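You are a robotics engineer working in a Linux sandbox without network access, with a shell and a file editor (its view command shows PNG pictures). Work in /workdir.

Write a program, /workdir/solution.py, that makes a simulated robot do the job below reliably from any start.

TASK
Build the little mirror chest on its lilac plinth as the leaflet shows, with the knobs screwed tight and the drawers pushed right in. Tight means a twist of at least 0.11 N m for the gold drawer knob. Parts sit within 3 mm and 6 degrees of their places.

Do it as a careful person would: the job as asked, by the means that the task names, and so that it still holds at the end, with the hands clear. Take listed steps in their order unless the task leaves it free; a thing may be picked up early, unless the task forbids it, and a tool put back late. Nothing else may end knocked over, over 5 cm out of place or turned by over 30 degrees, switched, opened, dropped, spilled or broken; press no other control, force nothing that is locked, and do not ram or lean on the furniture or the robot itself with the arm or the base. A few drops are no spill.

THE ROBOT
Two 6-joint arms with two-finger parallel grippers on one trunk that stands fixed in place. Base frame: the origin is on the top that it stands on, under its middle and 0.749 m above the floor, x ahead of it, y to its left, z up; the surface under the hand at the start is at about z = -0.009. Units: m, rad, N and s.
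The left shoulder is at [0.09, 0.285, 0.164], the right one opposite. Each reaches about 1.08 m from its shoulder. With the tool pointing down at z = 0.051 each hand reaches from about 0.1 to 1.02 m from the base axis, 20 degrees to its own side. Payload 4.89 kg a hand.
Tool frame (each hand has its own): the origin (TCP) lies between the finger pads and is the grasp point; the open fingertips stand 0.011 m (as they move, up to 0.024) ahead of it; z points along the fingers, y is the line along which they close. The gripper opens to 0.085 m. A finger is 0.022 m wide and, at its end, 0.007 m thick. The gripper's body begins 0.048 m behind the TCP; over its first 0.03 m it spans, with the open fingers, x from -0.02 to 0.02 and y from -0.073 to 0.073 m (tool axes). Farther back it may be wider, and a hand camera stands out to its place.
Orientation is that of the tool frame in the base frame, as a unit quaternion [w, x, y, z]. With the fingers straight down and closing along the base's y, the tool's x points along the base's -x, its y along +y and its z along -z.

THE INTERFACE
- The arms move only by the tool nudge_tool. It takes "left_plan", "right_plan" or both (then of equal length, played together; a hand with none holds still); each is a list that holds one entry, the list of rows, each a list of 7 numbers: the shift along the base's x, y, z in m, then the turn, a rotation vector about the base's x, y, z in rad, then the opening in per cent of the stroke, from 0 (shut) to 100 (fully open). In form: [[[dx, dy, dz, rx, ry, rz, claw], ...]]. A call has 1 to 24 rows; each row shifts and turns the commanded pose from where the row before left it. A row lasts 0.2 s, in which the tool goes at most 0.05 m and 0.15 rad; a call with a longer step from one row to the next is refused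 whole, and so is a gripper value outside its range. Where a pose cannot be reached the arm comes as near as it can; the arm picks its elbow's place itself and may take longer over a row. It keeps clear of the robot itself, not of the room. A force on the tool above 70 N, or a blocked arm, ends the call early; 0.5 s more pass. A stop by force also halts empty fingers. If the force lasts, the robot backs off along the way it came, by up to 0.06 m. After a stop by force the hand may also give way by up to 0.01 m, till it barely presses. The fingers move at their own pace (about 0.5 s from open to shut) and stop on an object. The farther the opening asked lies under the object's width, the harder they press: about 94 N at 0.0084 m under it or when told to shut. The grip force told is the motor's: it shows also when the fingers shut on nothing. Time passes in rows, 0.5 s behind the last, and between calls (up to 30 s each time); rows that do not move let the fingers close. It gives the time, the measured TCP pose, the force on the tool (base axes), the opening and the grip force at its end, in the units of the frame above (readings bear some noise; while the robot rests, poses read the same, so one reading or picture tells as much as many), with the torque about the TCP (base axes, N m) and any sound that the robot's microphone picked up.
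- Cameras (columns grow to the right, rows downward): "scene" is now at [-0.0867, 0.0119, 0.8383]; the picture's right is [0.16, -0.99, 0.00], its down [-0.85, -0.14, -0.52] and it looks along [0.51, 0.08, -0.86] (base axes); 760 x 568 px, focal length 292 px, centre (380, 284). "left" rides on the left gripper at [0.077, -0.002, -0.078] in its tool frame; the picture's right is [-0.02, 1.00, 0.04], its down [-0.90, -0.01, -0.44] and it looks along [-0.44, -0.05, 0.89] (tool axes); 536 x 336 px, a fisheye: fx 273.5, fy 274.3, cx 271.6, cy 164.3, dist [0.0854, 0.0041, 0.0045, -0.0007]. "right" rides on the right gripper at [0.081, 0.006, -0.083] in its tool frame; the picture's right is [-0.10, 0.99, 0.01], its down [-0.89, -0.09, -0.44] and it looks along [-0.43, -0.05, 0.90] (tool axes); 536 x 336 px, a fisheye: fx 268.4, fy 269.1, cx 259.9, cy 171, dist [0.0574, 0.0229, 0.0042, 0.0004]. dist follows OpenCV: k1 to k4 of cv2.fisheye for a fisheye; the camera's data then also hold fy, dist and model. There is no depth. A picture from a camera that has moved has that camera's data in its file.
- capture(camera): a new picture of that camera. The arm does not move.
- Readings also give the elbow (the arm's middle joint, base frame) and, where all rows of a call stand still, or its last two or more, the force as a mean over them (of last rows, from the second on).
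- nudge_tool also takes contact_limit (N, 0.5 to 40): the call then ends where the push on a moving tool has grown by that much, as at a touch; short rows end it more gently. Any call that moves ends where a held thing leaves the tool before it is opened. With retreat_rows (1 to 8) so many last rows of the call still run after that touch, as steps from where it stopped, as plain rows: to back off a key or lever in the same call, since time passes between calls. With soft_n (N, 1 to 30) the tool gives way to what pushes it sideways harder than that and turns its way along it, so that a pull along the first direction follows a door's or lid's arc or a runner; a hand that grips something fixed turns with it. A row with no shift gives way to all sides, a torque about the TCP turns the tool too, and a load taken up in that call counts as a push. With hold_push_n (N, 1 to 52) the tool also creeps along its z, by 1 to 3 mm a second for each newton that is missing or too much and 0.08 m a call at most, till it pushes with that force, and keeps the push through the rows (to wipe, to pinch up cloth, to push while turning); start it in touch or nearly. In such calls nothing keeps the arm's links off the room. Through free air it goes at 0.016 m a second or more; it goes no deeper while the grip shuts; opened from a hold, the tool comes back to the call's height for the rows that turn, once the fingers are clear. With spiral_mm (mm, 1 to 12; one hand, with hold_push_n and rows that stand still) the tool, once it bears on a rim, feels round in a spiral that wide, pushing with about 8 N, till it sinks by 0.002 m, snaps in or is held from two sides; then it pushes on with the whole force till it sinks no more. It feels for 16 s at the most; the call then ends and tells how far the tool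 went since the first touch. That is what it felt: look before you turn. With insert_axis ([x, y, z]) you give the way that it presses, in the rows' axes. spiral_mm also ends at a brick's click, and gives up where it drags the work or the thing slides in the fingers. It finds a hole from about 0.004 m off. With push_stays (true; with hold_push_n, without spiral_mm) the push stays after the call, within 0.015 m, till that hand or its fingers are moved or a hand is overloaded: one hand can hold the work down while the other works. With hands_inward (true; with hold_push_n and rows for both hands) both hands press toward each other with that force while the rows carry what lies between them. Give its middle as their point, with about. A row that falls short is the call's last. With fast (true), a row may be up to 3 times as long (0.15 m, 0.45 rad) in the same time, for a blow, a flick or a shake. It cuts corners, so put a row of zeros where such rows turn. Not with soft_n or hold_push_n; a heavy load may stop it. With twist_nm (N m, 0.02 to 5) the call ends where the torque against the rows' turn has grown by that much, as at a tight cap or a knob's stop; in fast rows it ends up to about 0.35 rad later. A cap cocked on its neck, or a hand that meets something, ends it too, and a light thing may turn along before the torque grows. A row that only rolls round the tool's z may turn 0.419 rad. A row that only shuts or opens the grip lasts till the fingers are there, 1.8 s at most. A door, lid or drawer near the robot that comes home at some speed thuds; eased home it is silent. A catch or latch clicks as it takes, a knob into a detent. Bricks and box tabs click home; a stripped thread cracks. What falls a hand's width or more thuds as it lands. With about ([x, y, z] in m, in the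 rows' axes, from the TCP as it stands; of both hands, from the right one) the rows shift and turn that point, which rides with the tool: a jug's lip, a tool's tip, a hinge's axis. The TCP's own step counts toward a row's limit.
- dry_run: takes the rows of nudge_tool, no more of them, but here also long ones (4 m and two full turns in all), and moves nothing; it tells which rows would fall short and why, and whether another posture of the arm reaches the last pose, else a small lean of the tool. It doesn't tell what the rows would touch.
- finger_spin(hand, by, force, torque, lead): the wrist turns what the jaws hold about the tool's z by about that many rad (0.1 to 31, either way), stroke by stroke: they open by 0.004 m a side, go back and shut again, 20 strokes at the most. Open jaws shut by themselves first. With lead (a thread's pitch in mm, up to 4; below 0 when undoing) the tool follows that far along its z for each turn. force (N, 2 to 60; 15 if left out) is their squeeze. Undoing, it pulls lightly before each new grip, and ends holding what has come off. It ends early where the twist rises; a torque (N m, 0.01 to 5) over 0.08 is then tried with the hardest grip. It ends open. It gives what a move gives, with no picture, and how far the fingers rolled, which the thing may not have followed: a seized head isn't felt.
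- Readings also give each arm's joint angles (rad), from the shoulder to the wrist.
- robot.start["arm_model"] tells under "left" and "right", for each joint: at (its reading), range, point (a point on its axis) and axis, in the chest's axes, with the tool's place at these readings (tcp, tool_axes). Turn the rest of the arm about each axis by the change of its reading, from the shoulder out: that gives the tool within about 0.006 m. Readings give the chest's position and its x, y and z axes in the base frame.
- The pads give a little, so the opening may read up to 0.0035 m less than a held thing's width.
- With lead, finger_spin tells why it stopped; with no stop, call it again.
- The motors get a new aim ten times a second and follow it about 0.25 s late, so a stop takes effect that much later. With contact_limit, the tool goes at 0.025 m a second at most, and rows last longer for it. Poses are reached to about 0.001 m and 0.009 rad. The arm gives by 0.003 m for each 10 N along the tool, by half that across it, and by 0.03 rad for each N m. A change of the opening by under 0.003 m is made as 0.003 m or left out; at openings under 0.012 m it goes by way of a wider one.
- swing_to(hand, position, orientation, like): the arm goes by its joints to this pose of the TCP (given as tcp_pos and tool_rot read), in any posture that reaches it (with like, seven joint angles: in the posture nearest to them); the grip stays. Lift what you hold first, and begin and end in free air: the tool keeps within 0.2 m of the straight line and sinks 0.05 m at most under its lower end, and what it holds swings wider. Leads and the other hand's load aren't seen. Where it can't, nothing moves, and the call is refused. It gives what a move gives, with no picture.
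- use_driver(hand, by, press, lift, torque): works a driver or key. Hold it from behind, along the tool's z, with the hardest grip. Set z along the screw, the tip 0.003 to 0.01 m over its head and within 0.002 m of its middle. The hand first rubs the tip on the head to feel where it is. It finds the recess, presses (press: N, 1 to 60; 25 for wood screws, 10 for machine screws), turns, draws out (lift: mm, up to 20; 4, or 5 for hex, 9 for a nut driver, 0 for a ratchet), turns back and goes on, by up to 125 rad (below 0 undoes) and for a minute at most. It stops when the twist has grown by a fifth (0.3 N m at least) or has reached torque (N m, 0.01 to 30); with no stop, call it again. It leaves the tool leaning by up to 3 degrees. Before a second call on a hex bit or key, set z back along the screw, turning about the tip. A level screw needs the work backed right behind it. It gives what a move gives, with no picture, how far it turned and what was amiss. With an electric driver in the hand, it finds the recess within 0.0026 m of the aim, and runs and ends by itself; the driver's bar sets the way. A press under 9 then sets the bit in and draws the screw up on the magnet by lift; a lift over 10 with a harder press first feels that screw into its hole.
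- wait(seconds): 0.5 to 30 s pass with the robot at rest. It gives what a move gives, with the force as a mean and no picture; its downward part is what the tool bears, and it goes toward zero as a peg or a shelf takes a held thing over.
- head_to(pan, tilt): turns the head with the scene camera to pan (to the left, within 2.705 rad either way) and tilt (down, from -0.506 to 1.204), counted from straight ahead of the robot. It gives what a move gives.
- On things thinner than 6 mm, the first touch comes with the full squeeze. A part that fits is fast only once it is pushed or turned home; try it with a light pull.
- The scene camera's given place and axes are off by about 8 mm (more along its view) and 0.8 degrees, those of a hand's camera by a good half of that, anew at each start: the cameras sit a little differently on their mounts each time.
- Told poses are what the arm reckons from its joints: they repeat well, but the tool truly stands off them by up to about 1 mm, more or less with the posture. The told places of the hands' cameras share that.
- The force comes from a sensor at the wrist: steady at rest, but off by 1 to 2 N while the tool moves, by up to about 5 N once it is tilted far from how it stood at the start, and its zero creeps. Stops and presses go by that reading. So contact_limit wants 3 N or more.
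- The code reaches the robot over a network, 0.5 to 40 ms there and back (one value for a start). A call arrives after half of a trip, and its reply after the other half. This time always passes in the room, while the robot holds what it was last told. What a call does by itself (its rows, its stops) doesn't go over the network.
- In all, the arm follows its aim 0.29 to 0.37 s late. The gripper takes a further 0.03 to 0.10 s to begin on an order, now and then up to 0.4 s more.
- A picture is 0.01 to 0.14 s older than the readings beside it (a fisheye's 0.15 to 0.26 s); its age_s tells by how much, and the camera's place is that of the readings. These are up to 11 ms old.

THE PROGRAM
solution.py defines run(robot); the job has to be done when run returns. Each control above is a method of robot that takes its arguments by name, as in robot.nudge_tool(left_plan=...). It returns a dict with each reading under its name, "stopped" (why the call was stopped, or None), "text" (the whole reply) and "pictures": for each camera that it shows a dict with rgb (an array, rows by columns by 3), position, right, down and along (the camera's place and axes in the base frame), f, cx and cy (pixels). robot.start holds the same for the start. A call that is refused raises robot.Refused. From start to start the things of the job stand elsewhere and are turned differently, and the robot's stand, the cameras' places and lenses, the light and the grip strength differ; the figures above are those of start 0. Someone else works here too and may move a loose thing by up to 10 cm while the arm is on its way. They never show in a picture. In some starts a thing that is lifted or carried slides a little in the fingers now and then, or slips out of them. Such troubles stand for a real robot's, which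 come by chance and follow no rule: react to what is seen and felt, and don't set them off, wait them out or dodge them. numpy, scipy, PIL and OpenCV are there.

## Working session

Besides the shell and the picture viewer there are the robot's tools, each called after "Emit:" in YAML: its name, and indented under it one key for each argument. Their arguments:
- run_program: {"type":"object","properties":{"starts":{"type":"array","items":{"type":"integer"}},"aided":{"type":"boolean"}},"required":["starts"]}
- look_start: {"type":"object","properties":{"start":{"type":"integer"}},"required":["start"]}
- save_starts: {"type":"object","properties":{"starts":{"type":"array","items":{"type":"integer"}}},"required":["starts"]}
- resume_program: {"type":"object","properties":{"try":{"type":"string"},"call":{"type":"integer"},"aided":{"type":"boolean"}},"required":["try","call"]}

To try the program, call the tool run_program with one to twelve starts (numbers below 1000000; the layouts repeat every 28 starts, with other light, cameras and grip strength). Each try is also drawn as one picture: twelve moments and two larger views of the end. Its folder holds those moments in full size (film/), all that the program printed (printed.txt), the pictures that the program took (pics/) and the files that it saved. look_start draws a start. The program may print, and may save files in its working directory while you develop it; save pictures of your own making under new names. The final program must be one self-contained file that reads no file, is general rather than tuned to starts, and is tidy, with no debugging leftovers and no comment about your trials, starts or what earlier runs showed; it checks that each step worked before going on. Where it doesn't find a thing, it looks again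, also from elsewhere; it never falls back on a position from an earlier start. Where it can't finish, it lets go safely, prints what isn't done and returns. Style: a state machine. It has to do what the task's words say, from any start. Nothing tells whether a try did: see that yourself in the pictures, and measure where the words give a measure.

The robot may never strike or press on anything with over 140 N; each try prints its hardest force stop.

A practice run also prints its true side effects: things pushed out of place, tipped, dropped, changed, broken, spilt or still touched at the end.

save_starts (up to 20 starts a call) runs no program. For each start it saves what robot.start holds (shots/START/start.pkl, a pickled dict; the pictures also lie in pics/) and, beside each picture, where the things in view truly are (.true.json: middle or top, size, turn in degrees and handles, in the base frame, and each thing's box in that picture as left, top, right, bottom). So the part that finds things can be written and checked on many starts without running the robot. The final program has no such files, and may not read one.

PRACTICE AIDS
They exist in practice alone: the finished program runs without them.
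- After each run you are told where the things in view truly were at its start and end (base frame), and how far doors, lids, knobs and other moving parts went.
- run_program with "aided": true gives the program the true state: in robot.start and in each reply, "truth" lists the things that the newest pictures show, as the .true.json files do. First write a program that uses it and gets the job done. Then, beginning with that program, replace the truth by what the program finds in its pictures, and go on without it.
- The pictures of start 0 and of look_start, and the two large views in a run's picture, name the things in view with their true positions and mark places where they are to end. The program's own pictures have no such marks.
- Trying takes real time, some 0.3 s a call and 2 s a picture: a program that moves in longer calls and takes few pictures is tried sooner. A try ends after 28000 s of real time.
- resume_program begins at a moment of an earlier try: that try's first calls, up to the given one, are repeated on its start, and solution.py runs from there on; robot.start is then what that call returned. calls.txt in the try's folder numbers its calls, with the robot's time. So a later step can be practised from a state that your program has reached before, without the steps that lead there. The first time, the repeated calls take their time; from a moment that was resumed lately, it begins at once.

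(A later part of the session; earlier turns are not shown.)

```bash
cd /workdir && sed -n 70,214p src/d_arm.py
```

```text
    def sweep(self, start, goal):
        """The tool poses, a row apart, on the straight way in joint space from start to goal."""
        (a, b), _ = self.solve(np.array([start, goal]))
        shares = np.linspace(0, 1, 60)
        fine = self.place(a + shares[:, None] * (b - a))[0]
        lengths, angles = apart(fine[:-1], fine[1:])
        rows = np.r_[0, np.cumsum(np.maximum(lengths / Arm.ROW_LENGTH, angles / Arm.ROW_ANGLE))]
        shares = np.interp(np.linspace(0, rows[-1], int(rows[-1]) + 2)[1:-1], rows, shares)
        return np.array([*self.place(a + shares[:, None] * (b - a))[0], goal])


class Link:
    """The robot's controls, with the newest readings kept."""

    def __init__(self, robot):
        self.robot, self.readings = robot, dict(robot.start)

    def call(self, control, **arguments):
        try:
            reply = getattr(self.robot, control)(**arguments)
        except self.robot.Refused as refusal:
            raise Trouble(f"{control} was refused: {refusal}") from refusal
        self.readings.update(reply)
        return reply


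class Arm:
    """One arm with its gripper. The aim is the commanded pose, the tool the measured one.

    The load is the part in the fingers, the hold its pose in the tool frame and the span its width.
    """

    ROW_LENGTH, ROW_ANGLE, ROWS = 0.044, 0.135, 24
    STROKE = 0.0853
    RESOLUTION = np.array([MM] * 3 + [0.5 * DEG] * 3)

    def __init__(self, link, side):
        self.link, self.side = link, side
        self.linkage = Linkage(link.readings["arm_model"][side], link.readings["chest position"])
        self.aim, self.opening = self.tool, self.STROKE
        self.load, self.hold, self.span = None, None, 0.0
        self.busy = self.snagged = False

    def reading(self, name):
        return np.array(self.link.readings[f"{self.side}_{name}"], float)

    @property
    def tool(self):
        return pose(self.reading("tcp_pos"), Rotation.from_quat(np.roll(self.reading("tool_rot"), -1)).as_matrix())

    @property
    def force(self):
        return self.reading("wrist_force")

    @property
    def width(self):
        return float(self.reading("grip_width"))

    @property
    def joints(self):
        return self.reading("joint angles")[Linkage.JOINTS]

    @property
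    def spheres(self):
        return self.linkage.place(self.joints[None])[1][0]

    @property
    def hand(self):
        return hand_at(self.tool, self.width)

    @property
    def lost_load(self):
        return bool(self.load) and self.width < self.span - 2.5 * MM

    def play(self, path, **options):
        """Command the poses of the path, one a row. Tells whether the robot stopped early."""
        path = np.array(path)
        claw = float(np.clip(100 * self.opening / self.STROKE, 0, 100))
        stopped = False
        for first in range(0, len(path), self.ROWS):
            poses = np.array([self.aim, *path[first:first + self.ROWS]])
            rows = [[*row, claw] for row in step_between(poses[:-1], poses[1:]).tolist()]
            stopped = bool(self.link.call("nudge_tool", **{f"{self.side}_plan": [rows]}, **options)["stopped"])
            self.aim = self.tool if stopped or "hold_push_n" in options else poses[-1]
            if self.load:
                self.load.pose = self.tool @ self.hold
            if self.lost_load:
                raise Trouble(f"the {self.load.kind.name} slipped out of the fingers")
            if stopped:
                break
            distance, angle = apart(self.aim, self.tool)
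            if distance > 0.025 or angle > 0.1:
                self.aim = self.tool
                raise Trouble(f"the {self.side} arm fell short of its aim")
        return stopped

    def follow(self, path):
        """Go along a path through free air."""
        if self.play(path):
            raise Trouble(f"the {self.side} arm was stopped on its way: {self.link.readings['stopped']}")

    def journey(self, path):
        """Follow a planned route, and keep in mind if that fails."""
        self.snagged = True
        self.follow(path)
        self.snagged = False

    def line(self, start, goal, pace=1.0):
        distance, angle = apart(start, goal)
        return between(start, goal, 1 + int(max(distance / self.ROW_LENGTH, angle / self.ROW_ANGLE) / pace))

    def glide(self, goal, pace=1.0, **options):
        """Go straight to the goal. Tells whether the robot stopped early."""
        return self.play(self.line(self.aim, goal, pace), **options)

    def rest(self, rows=2):
        self.follow([self.aim] * rows)

    def nudge(self, step):
        """Shift and turn the tool by six numbers."""
        self.follow([pose(step[:3]) @ turned(step[3:], self.aim[:3, 3]) @ self.aim] * 2)

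    def settle(self, goal):
        self.arrive(self.line(self.aim, goal))

    def arrive(self, path):
        """Follow a path through free air, and come as near to its end as the motors' resolution allows."""
        goal = path[-1]
        self.follow([*path, goal])
        for _ in range(2):
            self.aim = self.tool
            error = step_between(self.aim, goal) / self.RESOLUTION
            if np.abs(error).max() < 0.65:
                break
            self.nudge(np.round(error) * self.RESOLUTION)
        self.aim = self.tool
        if apart(self.aim, goal)[0] > 4 * MM:
            raise Trouble(f"the {self.side} arm did not arrive")

    def grip(self, opening):
        before, self.opening = self.opening, min(opening, self.STROKE)
        if self.play([self.aim]):
            self.opening = before
            self.play([self.aim])
            raise Trouble(f"the {self.side} fingers met something")
```

```bash
cd /workdir && sed -n 385,411p runs/034_start28/log.txt | cut -c1-200; cat dev/knobs.py; python3 dev/knobs.py '034_*' | cut -c1-250; sed -n '1040,1067p' runs/034_start28/calls.txt | cut -c1-200
```

```text
 1518 #883   seated? knob 3 0.82 0.2 0.7 [0.1, 0.2, 0.7, -0.0, -0.0, -0.0]
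 1518 #883 == CHOOSE
 1518 #883 plan Screwing knob right 3.26 tilt 55.0
 1518 #883 == FETCH
 1530 #887   part knob 0.63 89 0.83 [1.5, -0.6, 0.0, 0.0, 0.0, -0.0]
 1537 #891   grip 18.8 19.4 [1.2, 2.8, 1.0]
 1538 #892 == DELIVER
 1545 #895   chest 0.81 [-0.2, 0.1, 0.3, -0.0, 0.0, 0.0]
 1545 #895   load 0.88 1 [0.1, -0.1, 0.1, 0.0, 0.1, 0.0]
 1545 #895   host [-0.1, 0.0, -0.0, -0.0, -0.1, -0.0]
 1545 #895   strokes [80.0, -40.0, 40.0]
 1552 #898   pressing [-3.6, 2.3, 27.6] [-0.9, -0.9, 0.6, 0.2, -0.0, 0.0]
 1555 #901   chest 0.73 [-0.2, -0.2, 0.2, -0.0, 0.0, 0.1]
 1555 #901   load 0.75 1 [1.8, -0.2, 1.4, 0.0, 0.3, 0.0]
 1555 #901   host [0.0, 0.0, 0.0, -0.0, 0.0, 0.0]
 1565 #906    feel 2 [-0.5, 0.7, 9.0] [0.9, -0.4, 1.7]
 1566 #907    feel 2 [-0.3, 1.0, 8.7] [0.5, -0.1, 5.3]
 1573 #911    feel 1 [-0.7, -1.4, 10.1] [0.7, 0.8, 0.2]
 1575 #912    feel 1 [-0.7, -2.4, 10.1] [0.4, -0.0, 0.5]
 1576 #913    feel 1 [-0.6, -3.2, 10.1] [0.6, 0.2, -0.1]
 1577 #914    feel 1 [-0.5, -4.2, 10.0] [-0.0, 0.5, 0.0]
 1588 #922    feel 2 [0.3, 0.3, 9.1] [0.4, -0.3, 2.4]
 1590 #923    feel 2 [0.6, 0.5, 9.0] [-0.5, -0.2, 4.4]
 1591 #924    feel 2 [0.5, 0.6, 8.6] [-0.1, -0.2, 6.3]
 1598 #928    feel 1 [0.1, -0.2, 10.2] [-0.4, 2.5, -0.2]
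 1599 #929    feel 1 [0.2, -0.3, 10.2] [-0.6, 5.9, -0.3]
 1613 #937    stroke 1.0 [-0.22, -1.1, -0.04, 0.01, -0.03, 0.03]
import sys,re,ast,glob
for run in sys.argv[1:]:
  for d in sorted(glob.glob(f'/workdir/runs/{run}')):
    print('---',d.split('/')[-1]); on=False; last=None
    for l in open(d+'/log.txt'):
        w=l.split()
        if w[2]=='plan': on=w[3]=='Screwing'
        if not on or w[2] in('==','chest','host','part'): continue
        L=[ast.literal_eval(x) for x in re.findall(r'\[[-0-9., e]*\]',l)]
        key=w[2]+(w[3] if w[2]=='feel' else '')
        if key!=last: print(('\n'+w[1]+' ' if w[2]=='plan' else '| ')+key,end=' ')
        last=key
        if w[2]=='feel': k=int(w[3]); print('%.1f:%.1f'%(L[0][k],L[1][k]),end=' ')
        elif w[2]=='stroke': print(('S' if float(w[3])<.9 else '')+'%d'%round(100*L[0][5]),end=' ')
        elif w[2]=='tighten': print('%d'%round(100*L[0][5]),end=' ')
        elif w[2]=='load': print(w[3],L[0][0],L[0][2],end=' ')
        elif w[2] in('grip','seated?'): print(*w[3:5],end=' ')
        elif w[2]=='pressing': print(L[0][2],end=' ')
        else: print(' '.join(w[3:])[:90],end=' ')
    print()
--- 034_start28

#504 plan Screwing knob right 3.29 tilt 55.0 | grip 19.2 19.4 | load 0.84 -0.2 -0.2 | strokes [80.0, -40.0, 40.0] | pressing 28.3 | load 0.81 -0.1 -0.1 | feel2 8.2:0.1 7.2:-0.2 6.1:0.4 5.1:1.2 4.8:3.0 4.4:6.0 | feel1 0.0:2.5 -0.1:5.7 | stroke 1 1 2 3
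#704 plan Screwing knob right 3.26 tilt 55.0 | grip 19.2 19.4 | load 0.83 0.6 0.5 | strokes [80.0, -70.0, 10.0] | pressing 24.5 | load 0.81 -0.3 -0.2 | feel2 8.2:0.5 6.8:0.1 5.9:0.2 4.9:-0.3 3.9:0.5 3.5:1.8 3.0:5.7 | feel1 -0.4:2.5 -0.5:5.8 | stroke 
#883 plan Screwing knob right 3.26 tilt 55.0 | grip 18.8 19.4 | load 0.88 0.1 0.1 | strokes [80.0, -40.0, 40.0] | pressing 27.6 | load 0.75 1.8 1.4 | feel2 9.0:1.7 8.7:5.3 | feel1 -1.4:0.8 -2.4:-0.0 -3.2:0.2 -4.2:0.5 | feel2 9.1:2.4 9.0:4.4 8.6:6.3 |
--- 034_start29

#634 plan Screwing knob left 4.93 tilt 55.0 | grip 21.2 22.0 | load 0.74 0.6 -0.9 | strokes [70.0, -60.0, 10.0] | pressing 28.6 | load 0.74 0.6 0.7 | feel2 9.5:0.1 8.3:0.4 7.4:0.0 5.9:0.3 5.9:0.4 4.7:1.2 4.2:3.3 4.0:5.9 | feel1 -0.3:0.1 -0.3:2.7 | st
#833 plan Screwing knob left 3.98 tilt 55.0 | grip 21.6 22.0 | load 0.78 0.6 0.5 | strokes [80.0, -40.0, 40.0] | pressing 27.7 | load 0.76 -1.0 -1.0 | feel2 9.4:-0.1 8.1:-0.2 6.7:0.1 6.7:0.1 5.3:0.4 4.8:2.2 4.5:4.6 4.3:7.2 | feel1 0.4:3.1 | stroke -1
#1015 plan Screwing knob left 5.75 tilt 45.0 | grip 21.6 22.0 | load 0.86 0.3 0.3 | strokes [60.0, -40.0, 20.0] | pressing 28.1 | load 0.82 -0.2 -0.2 | feel2 9.8:-0.2 8.9:0.1 7.4:0.2 6.7:0.0 5.1:0.1 5.1:0.2 4.3:2.5 4.2:4.5 4.0:6.5 | feel1 -0.3:3.6 | 
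--- 034_start30

#457 plan Screwing knob right 3.59 tilt 55.0 | grip 18.7 19.5 | said: heard: thud | stopped in row 14 (right hand): the held thing left the tool; the commanded  | TROUBLE the knob slipped out of the fingers | forget knob [230.0, 28.0, 156.0] | confir
#518 plan Screwing knob right 5.61 tilt 55.0 | grip 18.7 19.5 | load 0.76 0.3 0.1 | strokes [80.0, -70.0, 10.0] | pressing 28.9 | load 0.78 0.1 0.0 | feel2 8.3:0.3 7.4:0.4 6.4:-0.2 5.5:0.9 5.3:2.8 5.0:5.9 | feel1 -0.4:2.2 -0.5:3.8 | stroke -3 3 3 -4 
#736 plan Screwing knob right 3.65 tilt 55.0 | grip 19.2 19.5 | load 0.77 -0.4 -0.5 | strokes [80.0, -70.0, 10.0] | pressing 29.2 | load 0.83 0.7 -1.9 | feel2 8.1:0.0 7.5:1.0 7.1:3.2 6.7:5.9 | feel1 -0.0:2.8 | stroke 4 -5 0 4 2 -2 2 -2 4 6 3 2 -3 -3 
#929 plan Screwing knob right 4.17 tilt 55.0 | grip 18.7 19.5 | load 0.8 0.3 0.1 | strokes [70.0, -40.0, 30.0] | pressing 29.3 | load 0.71 -0.1 1.7 | feel2 8.2:-0.1 7.1:0.1 6.4:-0.3 5.5:1.6 5.3:3.6 5.2:6.3 | feel1 -1.2:0.1 -2.1:-0.6 -3.2:-0.1 -4.1:0.
--- 034_start31

#495 plan Screwing knob left 4.7 tilt 55.0 | grip 21.1 21.4 | load 0.78 -0.1 -0.2 | strokes [70.0, -30.0, 40.0] | pressing 27.3 | load 0.74 -0.4 -0.4 | feel2 9.0:-0.0 8.0:0.2 6.7:-0.1 6.7:-0.3 5.7:1.5 5.3:4.1 5.2:7.2 | feel1 0.2:2.7 | stroke -1 1 2 5
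#684 plan Screwing knob left 4.46 tilt 45.0 | grip 21.1 21.4 | load 0.74 0.7 0.6 | strokes [80.0, -10.0, 70.0] | pressing 29.4 | load 0.79 -0.3 -0.3 | feel2 9.1:0.9 8.8:0.4 7.1:0.5 6.0:1.0 6.0:1.0 4.9:1.9 4.6:5.0 4.4:9.1 | feel1 -0.1:2.4 -0.2:5.8 | s
--- 034_start36

#453 plan Screwing knob right 3.62 tilt 55.0 | grip 19.5 19.9 | load 0.87 0.2 0.2 | strokes [80.0, -70.0, 10.0] | pressing 27.7 | load 0.81 0.2 0.3 | feel2 9.0:-0.0 7.8:0.2 6.9:0.4 5.8:0.5 5.6:1.7 5.2:6.4 | feel1 0.1:2.5 | stroke 3 1 -4 3 2 3 2 1 3 2
#654 plan Screwing knob right 3.62 tilt 55.0 | grip 19.5 19.9 | load 0.84 -0.2 -0.3 | strokes [80.0, -70.0, 10.0] | pressing 28.2 | load 0.85 -0.3 -0.3 | feel2 8.8:0.1 7.8:0.4 6.8:0.2 5.8:0.3 5.6:2.4 5.3:5.3 | feel1 0.2:2.8 | stroke 3 3 3 3 0 -3 1 -4
#870 plan Screwing knob right 4.07 tilt 55.0 | grip 0.0 19.9 | forget knob [125.0, 2.0, 5.0] | TROUBLE the knob is not between the fingers | confirm knob [86.0, 44.0, 4.0] 0.78 0.79 [86.0, 44.0, 4.0] [0.01, -0.0, 1.0] 
#916 plan Screwing knob right 6.43 tilt 45.0 | grip 19.2 19.9 | load 0.95 -0.1 -0.2 | strokes [70.0, -40.0, 30.0] | pressing 27.0 | load 0.9 0.1 0.0 | feel2 8.6:0.1 7.5:0.1 6.4:0.2 5.4:0.4 4.9:0.1 3.9:0.2 3.5:2.6 3.2:3.3 2.9:6.9 | feel1 -0.0:2.5 -0.2
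--- 034_start37

#476 plan Screwing knob right 3.37 tilt 55.0 | grip 19.2 19.8 | load 0.78 0.1 0.2 | strokes [80.0, -70.0, 10.0] | pressing 25.8 | load 0.81 0.2 0.2 | feel2 8.1:0.3 8.0:0.1 6.9:0.7 6.7:3.2 6.5:7.4 | feel1 -0.6:3.7 | stroke -1 -2 -6 -1 -5 -3 -1 -5 -2 -
#669 plan Screwing knob right 3.34 tilt 55.0 | grip 19.2 19.8 | load 0.88 0.6 0.7 | strokes [80.0, -40.0, 40.0] | pressing 27.7 | load 0.78 0.0 0.1 | feel2 10.2:0.4 8.6:0.7 8.1:0.6 6.7:0.2 6.1:2.5 6.0:5.1 | feel1 -0.3:2.8 | stroke -3 -2 1 -1 2 2 -3 -
#875 plan Screwing knob right 4.02 tilt 55.0 | grip 19.5 19.8 | load 0.75 0.1 0.2 | strokes [70.0, -70.0, 0.0] | pressing 28.6 | load 0.86 -0.4 -0.1 | feel2 8.4:0.0 7.0:-0.1 6.2:-0.2 4.9:-0.2 4.7:3.0 4.7:2.9 4.5:6.4 | feel1 -0.6:3.0 | stroke -1 -3 1 
--- 034_start42

#529 plan Screwing knob left 3.86 tilt 55.0 | grip 19.5 19.9 | load 0.79 0.6 0.3 | strokes [70.0, -30.0, 40.0] | pressing 26.2 | load 0.8 -0.2 -0.3 | feel2 8.0:0.4 8.0:2.6 6.3:0.5 5.8:0.3 4.7:1.3 4.5:4.1 4.5:6.7 | feel1 -0.1:2.3 -0.1:5.1 | stroke 2 -
#739 plan Screwing knob left 5.32 tilt 45.0 | grip 19.5 19.9 | load 0.82 0.4 0.3 | strokes [70.0, -30.0, 40.0] | pressing 28.2 | load 0.81 -0.2 -0.2 | feel2 8.2:-0.1 8.1:0.0 7.0:0.5 6.1:0.2 4.7:0.5 4.0:2.7 4.0:3.0 3.7:6.6 | feel1 -0.4:2.7 | stroke 0 
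#919 plan Screwing knob left 4.6 tilt 45.0 | grip 19.5 19.9 | load 0.88 0.2 0.2 | strokes [80.0, -10.0, 70.0] | pressing 27.8 | load 0.86 -0.1 -0.1 | feel2 8.9:0.1 7.6:0.3 6.9:0.3 5.6:-0.2 4.8:-0.3 4.2:2.3 4.0:1.6 3.7:5.4 | feel1 -0.3:2.9 | stroke 1 
--- 034_start43

#909 plan Screwing knob right 3.79 tilt 55.0 | grip 19.1 19.4 | load 0.77 -0.1 -1.5 | strokes [80.0, -70.0, 10.0] | pressing 30.1 | load 0.8 -0.3 -0.2 | feel2 8.3:0.3 7.3:0.3 7.0:2.7 6.4:5.1 | feel1 -0.3:0.0 -0.4:5.1 | stroke 3 0 2 -4 7 4 -2 3 -4 -3 
#1080 plan Screwing knob right 3.67 tilt 55.0 | grip 18.8 19.4 | load 0.75 1.0 -2.9 | strokes [80.0, -70.0, 10.0] | pressing 27.7 | load 0.67 -0.2 -0.2 | feel2 8.8:1.1 7.7:0.4 7.3:2.8 7.1:3.3 6.7:6.1 | feel1 -0.3:2.5 | stroke 0 4 6 0 -1 1 1 -4 -1 -2 
#1250 plan Screwing knob right 4.04 tilt 55.0 | grip 18.8 19.4 | load 0.73 0.4 0.2 | strokes [80.0, -70.0, 10.0] | pressing 25.7 | load 0.71 0.4 0.5 | feel2 8.3:-0.1 7.5:-0.3 6.3:-0.2 5.2:-0.0 5.0:2.7 4.7:6.5 | feel1 -0.6:2.2 -0.5:6.2 | stroke -7 1 7
--- 034_start46

--- 034_start47

#514 plan Screwing knob right 3.35 tilt 55.0 | grip 20.5 20.7 | load 0.84 0.8 0.6 | strokes [80.0, -40.0, 40.0] | pressing 27.0 | load 0.9 -0.1 -0.3 | feel2 8.6:0.1 7.7:0.2 6.6:0.3 5.8:-0.1 4.5:0.1 3.9:2.1 3.8:3.4 3.6:6.2 | feel1 -0.5:1.5 -0.4:3.5 | 
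#740 plan Screwing knob right 3.43 tilt 55.0 | grip 20.5 20.7 | load 0.9 0.6 0.4 | strokes [80.0, -40.0, 40.0] | pressing 28.2 | load 0.88 -0.1 -0.1 | feel2 9.4:-0.3 8.4:-0.4 7.6:-0.4 6.7:-0.4 5.4:0.0 4.4:0.2 3.9:1.8 3.6:3.2 3.5:6.2 | feel1 -0.1:2.0 
#949 plan Screwing knob right 4.21 tilt 55.0 | grip 20.5 20.7 | load 0.84 0.1 -0.0 | strokes [70.0, -10.0, 60.0] | pressing 27.8 | load 0.78 0.1 -0.0 | feel2 8.4:-0.4 7.7:-0.3 6.7:-0.4 5.7:-0.6 4.5:-0.2 4.2:2.4 4.1:5.7 | feel1 0.4:2.2 0.2:5.6 | strok
--- 034_start49

#460 plan Screwing knob left 5.56 tilt 55.0 | grip 19.5 19.9 | load 0.8 -0.4 -0.2 | strokes [60.0, -20.0, 40.0] | pressing 28.0 | load 0.65 0.2 0.2 | feel2 8.3:0.3 7.5:-0.1 6.1:0.1 5.2:-0.2 4.9:2.2 4.6:3.8 4.6:5.7 | feel1 -0.4:2.7 | stroke 1 3 -4 0 4
#683 plan Screwing knob left 5.96 tilt 45.0 | grip 19.5 19.9 | load 0.72 0.0 0.1 | strokes [70.0, -40.0, 30.0] | pressing 27.5 | load 0.75 -0.5 -0.4 | feel2 8.4:-0.2 7.0:-0.2 6.0:0.2 5.1:0.8 4.9:3.3 4.6:6.3 | feel1 -0.2:1.0 -0.4:3.6 | stroke -3 -2 -1
#928 plan Screwing knob left 4.84 tilt 55.0 | grip 19.1 19.9 | load 0.77 -0.1 -0.3 | strokes [70.0, -30.0, 40.0] | pressing 27.5 | load 0.69 0.5 0.6 | feel2 8.7:-0.1 7.7:-0.2 6.6:-0.1 5.7:0.7 5.5:2.6 5.3:6.3 | feel1 -0.3:1.9 -0.4:3.9 | stroke 1 1 0 1
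--- 034_start54

#497 plan Screwing knob right 3.8 tilt 55.0 | grip 21.3 21.4 | load 0.71 -0.0 -0.1 | strokes [70.0, -60.0, 10.0] | pressing 27.7 | load 0.68 -0.2 -0.2 | feel2 9.3:0.0 8.3:0.2 7.4:0.3 6.3:0.5 6.0:2.8 5.9:5.8 | feel1 0.5:3.2 | stroke 5 6 0 4 1 -5 5 2 -
#722 plan Screwing knob right 3.29 tilt 55.0 | grip 21.3 21.4 | load 0.71 -0.3 -0.3 | strokes [80.0, -70.0, 10.0] | pressing 27.5 | load 0.66 -0.3 -0.3 | feel2 9.6:-0.0 8.5:0.0 7.2:-0.1 6.6:-0.2 6.0:0.6 5.8:2.6 5.6:5.0 5.4:8.7 | feel1 0.2:2.5 0.2:3.6
#939 plan Screwing knob right 3.29 tilt 55.0 | grip 20.8 21.4 | load 0.74 0.2 0.1 | strokes [80.0, -70.0, 10.0] | pressing 27.9 | load 0.71 -0.2 -0.3 | feel2 9.6:-0.2 8.5:0.1 7.5:0.2 6.5:0.0 6.2:2.7 6.1:3.5 6.2:5.6 | feel1 0.1:2.8 | stroke -1 2 -3 2 
1040 1844.1 s nudge_tool
1041 1845.6 s nudge_tool
1042 1849.1 s nudge_tool
1043 1850.2 s nudge_tool
1044 1851.3 s nudge_tool
1045 1855.5 s nudge_tool
1046 1856.6 s nudge_tool
1047 1860.1 s nudge_tool
1048 1861.2 s nudge_tool
1049 1862.3 s nudge_tool
1050 1863.6 s nudge_tool
1051 1864.9 s nudge_tool
1052 1866.2 s nudge_tool
1053 1867.7 s nudge_tool
1054 1869.0 s nudge_tool
1055 1870.3 s nudge_tool
1056 1871.6 s nudge_tool
1057 1873.0 s nudge_tool
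1058 1874.2 s nudge_tool
1059 1875.5 s nudge_tool
1060 1876.8 s nudge_tool
1061 1878.8 s nudge_tool
1062 1880.7 s nudge_tool
1063 1882.5 s nudge_tool
1064 1883.6 s nudge_tool
1065 1884.8 s nudge_tool
1066 1886.7 s nudge_tool
1067 1888.5 s nudge_tool
```

```bash
cd /workdir && n=$(grep -n "TROUBLE" runs/034_start31/log.txt | head -1 | cut -d: -f1); sed -n "$((n-30)),\$p" runs/034_start31/log.txt | grep -v "== \|said\|   grip\|stroke\|tighten" | cut -c1-170 | head -70; grep -n "found knob" runs/034_start31/log.txt
```

```text
 1479 #864   chest 0.59 [0.0, -1.0, 0.4, -0.0, 0.0, -0.0]
 1479 #864   seated? drawer 3 0.65 0.6 4.8 [-0.5, 1.0, 4.8, 0.9, 0.1, 0.6]
 1479 #864   chest 0.62 [-0.0, -0.1, 0.4, -0.0, -0.0, -0.0]
 1479 #864   seated? knob 3 0.62 0.2 5.2 [-0.1, 0.2, 5.2, -0.0, -0.0, -0.0]
 1479 #864 plan Pushing drawer right 2.61 tilt 45.0
 1492 #868   chest 0.71 [0.6, -0.1, 0.4, -0.1, 0.0, -0.2]
 1501 #876   chest 0.77 [0.0, 0.3, 0.4, -0.1, 0.0, -0.0]
 1501 #876   seated? drawer 1 0.74 0.5 -0.0 [-0.4, 0.0, -0.0, 0.0, -0.1, -0.0]
 1501 #876 plan Handling knob left 3.49 tilt 0.0
 1514 #880   part knob 0.72 78 0.96 [0.0, 0.3, 0.0, -0.0, 0.0, 0.0]
 1536 #892   set down [0.4, 0.2, 0.1, 0.2, -0.1, -0.2]
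 1537 #894   part knob 0.64 83 0.85 [0.4, 0.4, -0.0, -0.0, 0.0, -0.0]
 1537 #894 TROUBLE there is no way to fit the knob
 1537 #894 plan Handling knob right 4.99 tilt 45.0
 1548 #898   part knob 0.79 77 1.06 [-0.3, -0.2, 0.0, 0.0, 0.0, -0.0]
 1565 #908   set down [0.7, 0.4, -0.2, 0.3, 0.0, 0.1]
 1566 #910   part knob 0.7 77 0.93 [0.6, 1.0, -0.0, -0.0, 0.0, -0.0]
 1566 #910 TROUBLE there is no way to fit the knob
 1566 #910 plan Handling knob left 7.54 tilt 45.0
 1577 #914   part knob 0.66 77 0.88 [-0.2, -0.2, 0.0, -0.0, 0.0, -0.0]
 1585 #920 forget knob [150.0, -224.0, 4.0]
 1585 #920 TROUBLE the knob is not between the fingers
 1646 #957 confirm knob [156.0, -313.0, 4.0] 0.9 0.91 [156.0, -313.0, 4.0] [0.03, 0.03, 1.0]
 1646 #957 plan Handling knob right 7.33 tilt 45.0
 1654 #960   part knob 0.72 77 0.96 [0.4, 0.3, -0.0, -0.0, 0.0, -0.0]
 1676 #974   set down [0.8, 0.4, 0.3, 0.2, 0.2, -0.2]
 1677 #976   part knob 0.73 77 0.98 [-0.6, 0.8, 0.0, -0.0, 0.0, 0.0]
 1677 #976 TROUBLE there is no way to fit the knob
 1677 #976 plan Handling knob left 6.6 tilt 0.0
 1690 #981   part knob 0.67 78 0.9 [-0.3, 0.5, -0.0, -0.0, 0.0, 0.0]
 1711 #993   set down [-0.4, -0.2, 0.0, 0.1, 0.1, 0.0]
 1712 #995   part knob 0.71 83 0.94 [-0.5, -0.6, 0.1, -0.0, -0.0, 0.0]
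 1712 #995 TROUBLE there is no way to fit the knob
 1712 #995 plan Handling knob left 10.54 tilt 45.0
 1720 #998   part knob 0.58 77 0.77 [-0.0, -0.4, 0.0, -0.0, 0.0, -0.0]
 1738 #1009   set down [0.5, 0.4, -0.2, 0.0, -0.1, -0.3]
 1739 #1011   part knob 0.63 77 0.84 [-0.3, 0.4, -0.0, 0.0, -0.0, 0.0]
 1739 #1011 TROUBLE there is no way to fit the knob
 1739 #1011 plan Handling knob right 10.99 tilt 45.0
 1751 #1015   part knob 0.73 78 0.97 [0.1, 0.1, 0.0, -0.0, 0.0, -0.0]
 1768 #1026   set down [0.3, -0.2, 0.1, 0.1, 0.0, -0.0]
 1769 #1028   part knob 0.8 77 1.06 [0.0, 0.0, 0.0, -0.0, 0.0, -0.0]
 1769 #1028 TROUBLE there is no way to fit the knob
 1769 #1028 plan Handling knob left 13.62 tilt 0.0
 1780 #1032   part knob 0.68 78 0.9 [-0.5, 0.4, -0.0, -0.0, 0.0, 0.0]
 1801 #1043   set down [0.7, -0.0, 0.5, -0.2, -0.1, 0.2]
 1802 #1045   part knob 0.64 83 0.86 [0.4, 0.3, -0.0, -0.0, 0.0, -0.0]
 1802 #1045 TROUBLE there is no way to fit the knob
 1802 #1045 plan Handling knob right 14.2 tilt 45.0
 1814 #1049   part knob 0.73 78 0.97 [0.0, 0.1, 0.0, -0.0, 0.0, -0.0]
 1835 #1063   set down [-0.1, -0.6, -0.3, 0.2, -0.2, 0.3]
 1836 #1065   part knob 0.77 77 1.03 [0.2, -0.3, 0.0, 0.0, 0.0, -0.0]
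 1836 #1065 TROUBLE there is no way to fit the knob
 1836 #1065 plan Handling knob left 17.54 tilt 45.0
 1847 #1069   part knob 0.69 77 0.91 [-0.2, 0.0, 0.0, -0.0, 0.0, 0.0]
 1864 #1079   set down [0.2, -0.7, 0.5, -0.0, -0.1, 0.3]
 1865 #1081   part knob 0.59 77 0.79 [-0.7, -0.6, 0.0, -0.0, 0.0, 0.0]
 1865 #1081 TROUBLE there is no way to fit the knob
 1865 #1081 plan Handling knob right 17.99 tilt 45.0
 1876 #1085   part knob 0.73 78 0.97 [-0.1, 0.3, 0.0, -0.0, 0.0, 0.0]
 1896 #1098   set down [0.8, 0.3, 0.6, -0.0, -0.1, -0.1]
 1897 #1100   part knob 0.73 77 0.98 [1.0, 0.2, -0.0, 0.0, 0.0, -0.0]
 1897 #1100 TROUBLE there is no way to fit the knob
 1897 #1100 plan Handling knob left 20.62 tilt 0.0
 1909 #1104   part knob 0.62 78 0.82 [-0.5, -0.2, -0.0, 0.0, 0.0, -0.0]
 1929 #1116   set down [-0.3, 0.2, 0.1, -0.1, 0.2, -0.2]
 1930 #1118   part knob 0.71 83 0.94 [-0.4, 0.9, -0.0, -0.0, -0.0, 0.0]
 1930 #1118 TROUBLE there is no way to fit the knob
 1930 #1118 plan Handling knob right 21.2 tilt 45.0
 1942 #1122   part knob 0.8 78 1.07 [-0.2, 0.3, 0.0, -0.0, 0.0, -0.0]
21:  115 #89 found knob [(0.98, [179.0, -154.0]), (0.95, [147.0, -245.0]), (0.84, [41.0, -74.0]), (0.39, [310.0, -277.0])]
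```

```bash
cd /workdir && cat src/h_plans.py
```

```text
# ------------------------------------------------------------------ planning

Plan = namedtuple("Plan", "cost arm part grip pick hold goal place", defaults=[None] * 3)
Strokes = namedtuple("Strokes", "swing first last pressing")
HOVER, PICK_GAP, RELEASE_GAP = 0.1, 16 * MM, 8 * MM
KNOB_OUT, KNOB_STANDOFF = 4 * MM, 24 * MM


def cheapest(plans):
    return min((plan for plan in plans if plan.cost < np.inf), key=lambda plan: plan.cost, default=None)


def backed(tools, distances):
    """Each tool pose drawn back along its fingers by each of the distances."""
    return np.reshape(tools, (-1, 1, 4, 4)) @ pose(-np.multiply.outer(distances, EZ))


def awkwardness(desk, arm, ways, width):
    """How tight and how strained each way (a few tool poses) is; infinite if it is blocked."""
    costs = np.full(len(ways), np.inf)
    usable = ways[:, 0, 2, 2] < -0.3
    if usable.any():
        usable[usable] = desk.clearance(arm, ways[usable, 0], width) > MM
    if usable.any():
        tools = ways[usable].reshape(-1, 4, 4)
        gaps = desk.clearance(arm, tools, width).reshape(usable.sum(), -1)
        margins = arm.linkage.solve(tools)[1].reshape(gaps.shape).min(1)
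        cost = (8 * MM / gaps.clip(MM, 15 * MM)).mean(1) + 0.3 / margins.clip(0.05, 0.8)
        costs[usable] = np.where(gaps.min(1) > MM, cost, np.inf)
    return costs


def picks(desk, part, pairs=None):
    """The ways to take a part from where it is, with these pairs of an arm and a grip or with any."""
    for arm, grip in pairs or itertools.product(desk.arms, part.all_grips):
        tools = part.pose @ part.twins @ part.tool_for(grip)
        costs = awkwardness(desk, arm, backed(tools, (0, 0.012, 0.03, 0.06, HOVER)), grip.width * part.scale + PICK_GAP)
        tool = tools[costs.argmin()]
        refuges = costs.min() < np.inf and min(len(desk.refuges(arm, way)) for way in backed(tool, (0, HOVER))[0])
        if refuges:
            yield Plan(costs.min() + grip.cost + norm(part.middle - arm.linkage.base) + 3 / refuges, arm, part, grip, tool)


def put_down(desk, plan, goal, outward=EZ):
    """The plan, completed by bringing the part to the goal against that direction and letting it go."""
    part = plan.part
    tools = part.twins @ part.tool_for(plan.grip)
    coming = pose(np.multiply.outer((0.012, 0.04, 0.08), outward)) @ goal @ tools[:, None]
    ways = np.concatenate([backed(goal @ tools, (0, 0.03, 0.07)), coming], 1)
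    costs = awkwardness(desk.without(part), plan.arm, ways, plan.grip.width * part.scale + RELEASE_GAP)
    return plan._replace(cost=plan.cost + costs.min(), hold=inverse(tools[costs.argmin()]), goal=goal)


def put_in(desk, chest, plan, place):
    """The plan, completed by fitting the part into its place."""
    goal, kind = chest.goal(place), place.kind
    plan = put_down(desk, plan, goal @ pose(EZ * kind.short), goal[:3, 2])._replace(goal=goal, place=place)
    if plan.cost < np.inf and kind.name == "drawer":
        others = desk.without(plan.part, *chest.things).things
        if any(overlaps(plan.part.placed(goal @ pose(EZ * out)), others, -8 * MM, beneath=True) for out in (0.03, 0.1)):
            return plan._replace(cost=np.inf)
    if plan.cost < np.inf and kind.name == "knob":
        swing = strokes(desk.without(plan.part), chest, plan.arm, goal, plan.hold).swing
        return plan._replace(cost=plan.cost + 4 * (80 * DEG / swing - 1) if swing > 25 * DEG else np.inf)
    return plan


def swung(goal, hold, angles, out):
    """The tool's poses as it turns a knob clockwise by the angles, that far out from its goal."""
    return goal @ pose(EZ * out) @ turned(-np.multiply.outer(angles, EZ)) @ inverse(hold)


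def strokes(desk, chest, arm, goal, hold):
    """The widest swing with which the arm can turn a knob while the other hand presses on the top."""
    angles = np.arange(-70, 71, 10) * DEG
    near, far = swung(goal, hold, angles, KNOB_OUT), swung(goal, hold, angles, KNOB_STANDOFF)
    free = np.abs(near[:, 2, 1]) < np.sin(45 * DEG)
    for tools, room in ((near, 2 * MM), (far, 7 * MM)):
        free[free] = desk.clearance(arm, tools[free], 29 * MM) > room
    best = Strokes(0.0, 0.0, 0.0, None)
    for pressing in pressings(desk, desk.other(arm), chest.named("top")[0].part) if free.any() else ():
        clear = free.copy()
        for tools in (near, far):
            clear[clear] = desk.among([]).clearance(arm, tools[clear], 29 * MM, beside=hand_at(pressing, 0)) > 5 * MM
        for run in ndimage.find_objects(ndimage.label(clear)[0]):
            if np.ptp(angles[run]) > best.swing + DEG:
                best = Strokes(np.ptp(angles[run]), *angles[run][[0, -1]], pressing)
        if (clear == free).all():
            break
    return best


def pressings(desk, arm, top):
    """The poses in which the arm's shut fingers can bear on the chest's top."""
    spots = [(x, y, z) for x in (0, -35, 35) for y, z in ((-11, 8), (19, 26))]
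    tools = np.array([top.at(*spot) @ facing(EZ * fingertip(0), closing, -EZ)
                      for spot in spots for closing in (EX, -EX, EY, -EY)])
    return tools[awkwardness(desk, arm, backed(tools, (0.012, 0.06)), 0) < 3]


def drawer_pushes(desk, chest, place):
    """The ways to push a drawer home with the fingertips on its face."""
    drawer = chest.model(place)
    for arm, grip in itertools.product(desk.arms, DRAWER_PUSHES):
        tool = drawer.tool_for(grip)
        way = drawer.pose @ pose(np.multiply.outer((0.004, 0.02, 0.05), EZ)) @ tool
        cost = awkwardness(desk.without(place.part), arm, way[None], grip.width)[0]
        yield Plan(cost + grip.cost + sum(apart(arm.aim, way[0])), arm, drawer, grip, way[0], inverse(tool), drawer.pose, place)


def patch(half_length, front, back):
    """Points just above the desk that cover a rectangle (mm) around the plinth."""
    xs, ys = np.linspace(-half_length, half_length, half_length // 11), np.linspace(front, back, (back - front) // 22)
    return tips(xs, ys) + EZ * 8 * MM


class Site:
    """Where the chest is to be built: the hands need room and reach at its front."""

    FOOT, AROUND, APRON = patch(105, -47, 47), patch(150, -90, 90), patch(115, -190, -90)
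    LEAST_COST, HANDY = 5.5, 4.0

    def __init__(self, desk, chest):
        self.desk, self.chest = desk, chest
        start = chest.plinth.pose
        spots = np.vstack([level_grid((0.2, -0.1), (0.39, 0.2), start[2, 3], 0.03).reshape(-1, 3), start[:3, 3]])
        turns = turned(np.multiply.outer(np.arange(-175, 180, 14) * DEG, EZ)) @ pose(axes=start[:3, :3])
        sites = np.array([start, *(pose(spot) @ turn for spot in spots for turn in turns)])
        queue = sorted((effort + self.LEAST_COST, k, False) for k, effort in enumerate(self.efforts(sites)))
        takes = functools.lru_cache(maxsize=None)(lambda part: list(picks(desk, part)))
        while queue and queue[0][0] < np.inf:
            cost, k, worked_out = heapq.heappop(queue)
            self.pose = sites[k]
            if not worked_out:
                heapq.heappush(queue, (cost - self.LEAST_COST + self.work_cost(), k, True))
            elif (self.reached or self.drag()) and all(self.set_aside(part, takes(part)) for part in self.in_the_way()):
                note("site", rel(start, self.pose), cost, [part.kind.name for part in self.in_the_way()])  #!
                return
        note("site: none")  #!
        self.pose = start

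    @property
    def movable(self):
        """The parts that are neither in the chest nor in a rack's slot."""
        racks = [thing for thing in self.desk.things if thing.shape in RACKS]
        return [part for part in self.desk.without(*self.chest.things, *racks).things if not overlaps(part, racks, 4 * MM)]

    def astray(self):
        """The parts that have fallen over or lie on other things."""
        return [part for part in self.movable
                if not part.upright or part.to_world(part.shape.cover)[:, 2].min() > self.desk.height + 4 * MM]

    def swept(self, site):
        return apply(between(self.chest.plinth.pose, site, 10), self.FOOT * self.chest.scale).reshape(-1, 3)

    def efforts(self, sites):
        """What it takes to bring the plinth to each site and to clear the room there."""
        start, movable = self.chest.plinth.pose, self.movable
        distances, angles = apart(start, sites)
        efforts = 1.5 * (np.arange(len(sites)) > 0) + distances / 0.1 + angles / (90 * DEG)
        swept, around, apron = np.array([self.swept(site) for site in sites]), apply(sites, self.AROUND), apply(sites, self.APRON)
        for thing in self.desk.without(*self.chest.things).things + self.desk.fixtures:
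            passing, beside, ahead = (thing.gap(points, 0.015).min(1) for points in (swept, around, apron))
            if thing in movable:
                efforts += 1.2 * ((passing < 0.015) | (np.minimum(beside, ahead) < 0.005))
            else:
                efforts += np.where(passing < passing[0] - 0.006, np.inf, 400 * (0.005 - beside).clip(0))
        return efforts

    def preview(self, keep=()):
        """The desk and the chest at the site with its walls and top on; of the movable parts, those to keep."""
        chest = Chest(self.chest.plinth.placed(self.pose))
        for place in chest.places[:6]:
            place.part = chest.model(place)
        return self.desk.among(self.desk.without(*self.chest.things, *self.movable).things + chest.things + list(keep)), chest

    @staticmethod
    def puts(desk, chest, place):
        for arm, grip in itertools.product(desk.arms, place.kind.grips):
            yield put_in(desk, chest, Plan(0.0, arm, chest.model(place), grip, None), place)

    def work_cost(self):
        """How awkward the outer knobs and drawers are to fit at the site."""
        desk, chest = self.preview()
        cost = 0.0
        for place in chest.named("knob")[::2] + chest.named("drawer")[::2]:
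            if cost < np.inf:
                cost += min(plan.cost for plan in self.puts(desk, chest, place))
        return cost

    def drag(self):
        """A plan to slide the plinth to the site by its long wall, or None."""
        start, site, wall = self.chest.plinth.pose, self.pose, self.chest.model(self.chest.places[0])
        desk = self.desk.without(*self.movable, *self.chest.things)
        plans = []
        for arm, grip in itertools.product(desk.arms, wall.kind.grips[:6]):
            tool = wall.pose @ wall.tool_for(grip)
            way = np.array([start, *between(start, site, 18)]) @ inverse(start) @ tool
            cost = awkwardness(desk, arm, np.vstack([way, *backed(way[[0, -1]], [HOVER])])[None], grip.width + PICK_GAP)[0]
            plans.append(Plan(cost + grip.cost, arm, self.chest.places[0].part, grip, tool, inverse(tool) @ start, site))
        return cheapest(plans)

    @property
    def reached(self):
        distance, angle = apart(self.chest.plinth.pose, self.pose)
        return distance < 0.01 and angle < 5 * DEG

    def in_the_path(self):
        """The parts that the plinth would run into."""
        return [part for part in self.movable if not self.reached and part.gap(self.swept(self.pose), 0.02).min() < 0.015]

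    def in_the_way(self):
        """The parts in the plinth's path, and those that could not be taken from beside the chest."""
        desk, around = self.preview()[0], apply(self.pose, self.AROUND)
        return self.in_the_path() + [part for part in self.movable if part.gap(around, 0.06).min() < 0.05
                                     and not any(plan.cost < self.HANDY for plan in picks(desk, part))]

    def in_front(self):
        """The parts in front of the chest, nearest first."""
        mouth = apply(self.pose, patch(105, -130, -60))
        gaps = {part: part.gap(mouth, 0.1).min() for part in self.movable}
        return [part for part in sorted(gaps, key=gaps.get) if gaps[part] < 0.1]

    def free_spots(self, part, rest):
        """Poses in which the part could rest so on the desk, clear of the work and the other things; best first."""
        cell, low = 0.01, np.array([-0.1, -0.55])
        grid = level_grid(low, (0.8, 0.7), self.desk.height + 6 * MM, cell)
        claimed = np.vstack([self.swept(self.pose), apply(self.pose, np.vstack([self.AROUND, self.APRON]))])
        room = np.min([spatial.KDTree(claimed).query(grid)[0],
                       *(thing.gap(grid, 0.06) for thing in self.desk.without(part).things + self.desk.fixtures)], 0)
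        spots = pose(level_grid((0.08, -0.4), (0.62, 0.5), self.desk.height, 0.035).reshape(-1, 1, 3))
        turns = np.array(spins((0, 0, 0), 1 if part.shape is KNOB and rest[2, 2] else 10))
        spots = (spots @ turns @ rest).reshape(-1, 4, 4)
        cells = np.round((apply(spots, part.shape.cover)[..., :2] - low) / cell).astype(int)
        gaps = room[cells[..., 0], cells[..., 1]].min(1)
        order = np.argsort(norm(spots[:, :3, 3] - part.middle) - 8 * gaps)
        return spots[order[gaps[order] > 0.02]]

    def set_aside(self, part, takes):
        """A plan that stands the part on a free spot from which it can go on to its place, or None.

        A fallen part may first have to be laid on another face, from which it can be turned farther.
        """
        desk, chest = self.preview()
        place = next(place for place, real in zip(chest.places, self.chest.places) if real.kind is part.kind and not real.part)
        desk = desk.without(*(other.part for other in chest.places[chest.places.index(place):]))
        onward = sorted(self.puts(desk, chest, place), key=lambda plan: plan.cost + plan.grip.cost)
        onward = [(plan.arm, plan.grip) for plan in onward[:4] if plan.cost < np.inf]
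        later = self.desk if place.part else self.preview(self.movable)[0]
        takes, rests = sorted(takes, key=lambda plan: plan.cost), part.releases
        for k, rest in enumerate(rests[:1] if part.upright else rests):
            usable = [take for take in takes if part.can_rest(rest, take.grip)][:8]
            if k and usable:
                turning = [grip for grip in sorted(part.all_grips, key=lambda grip: grip.cost)
                           if part.can_rest(rest, grip) and any(part.can_rest(better, grip) for better in rests[:k])]
                onward = list(itertools.product(desk.arms, turning[:4]))
            for tried, spot in enumerate(self.free_spots(part, rest)[:200] if usable and onward else ()):
                if any(plan.cost - plan.grip.cost < self.HANDY for plan in picks(later.without(part), part.placed(spot), onward)):
                    plan = cheapest(put_down(self.desk, take, spot) for take in usable if take.cost < usable[0].cost + 2 + tried / 5)
                    if plan:
                        return plan
        return None
```

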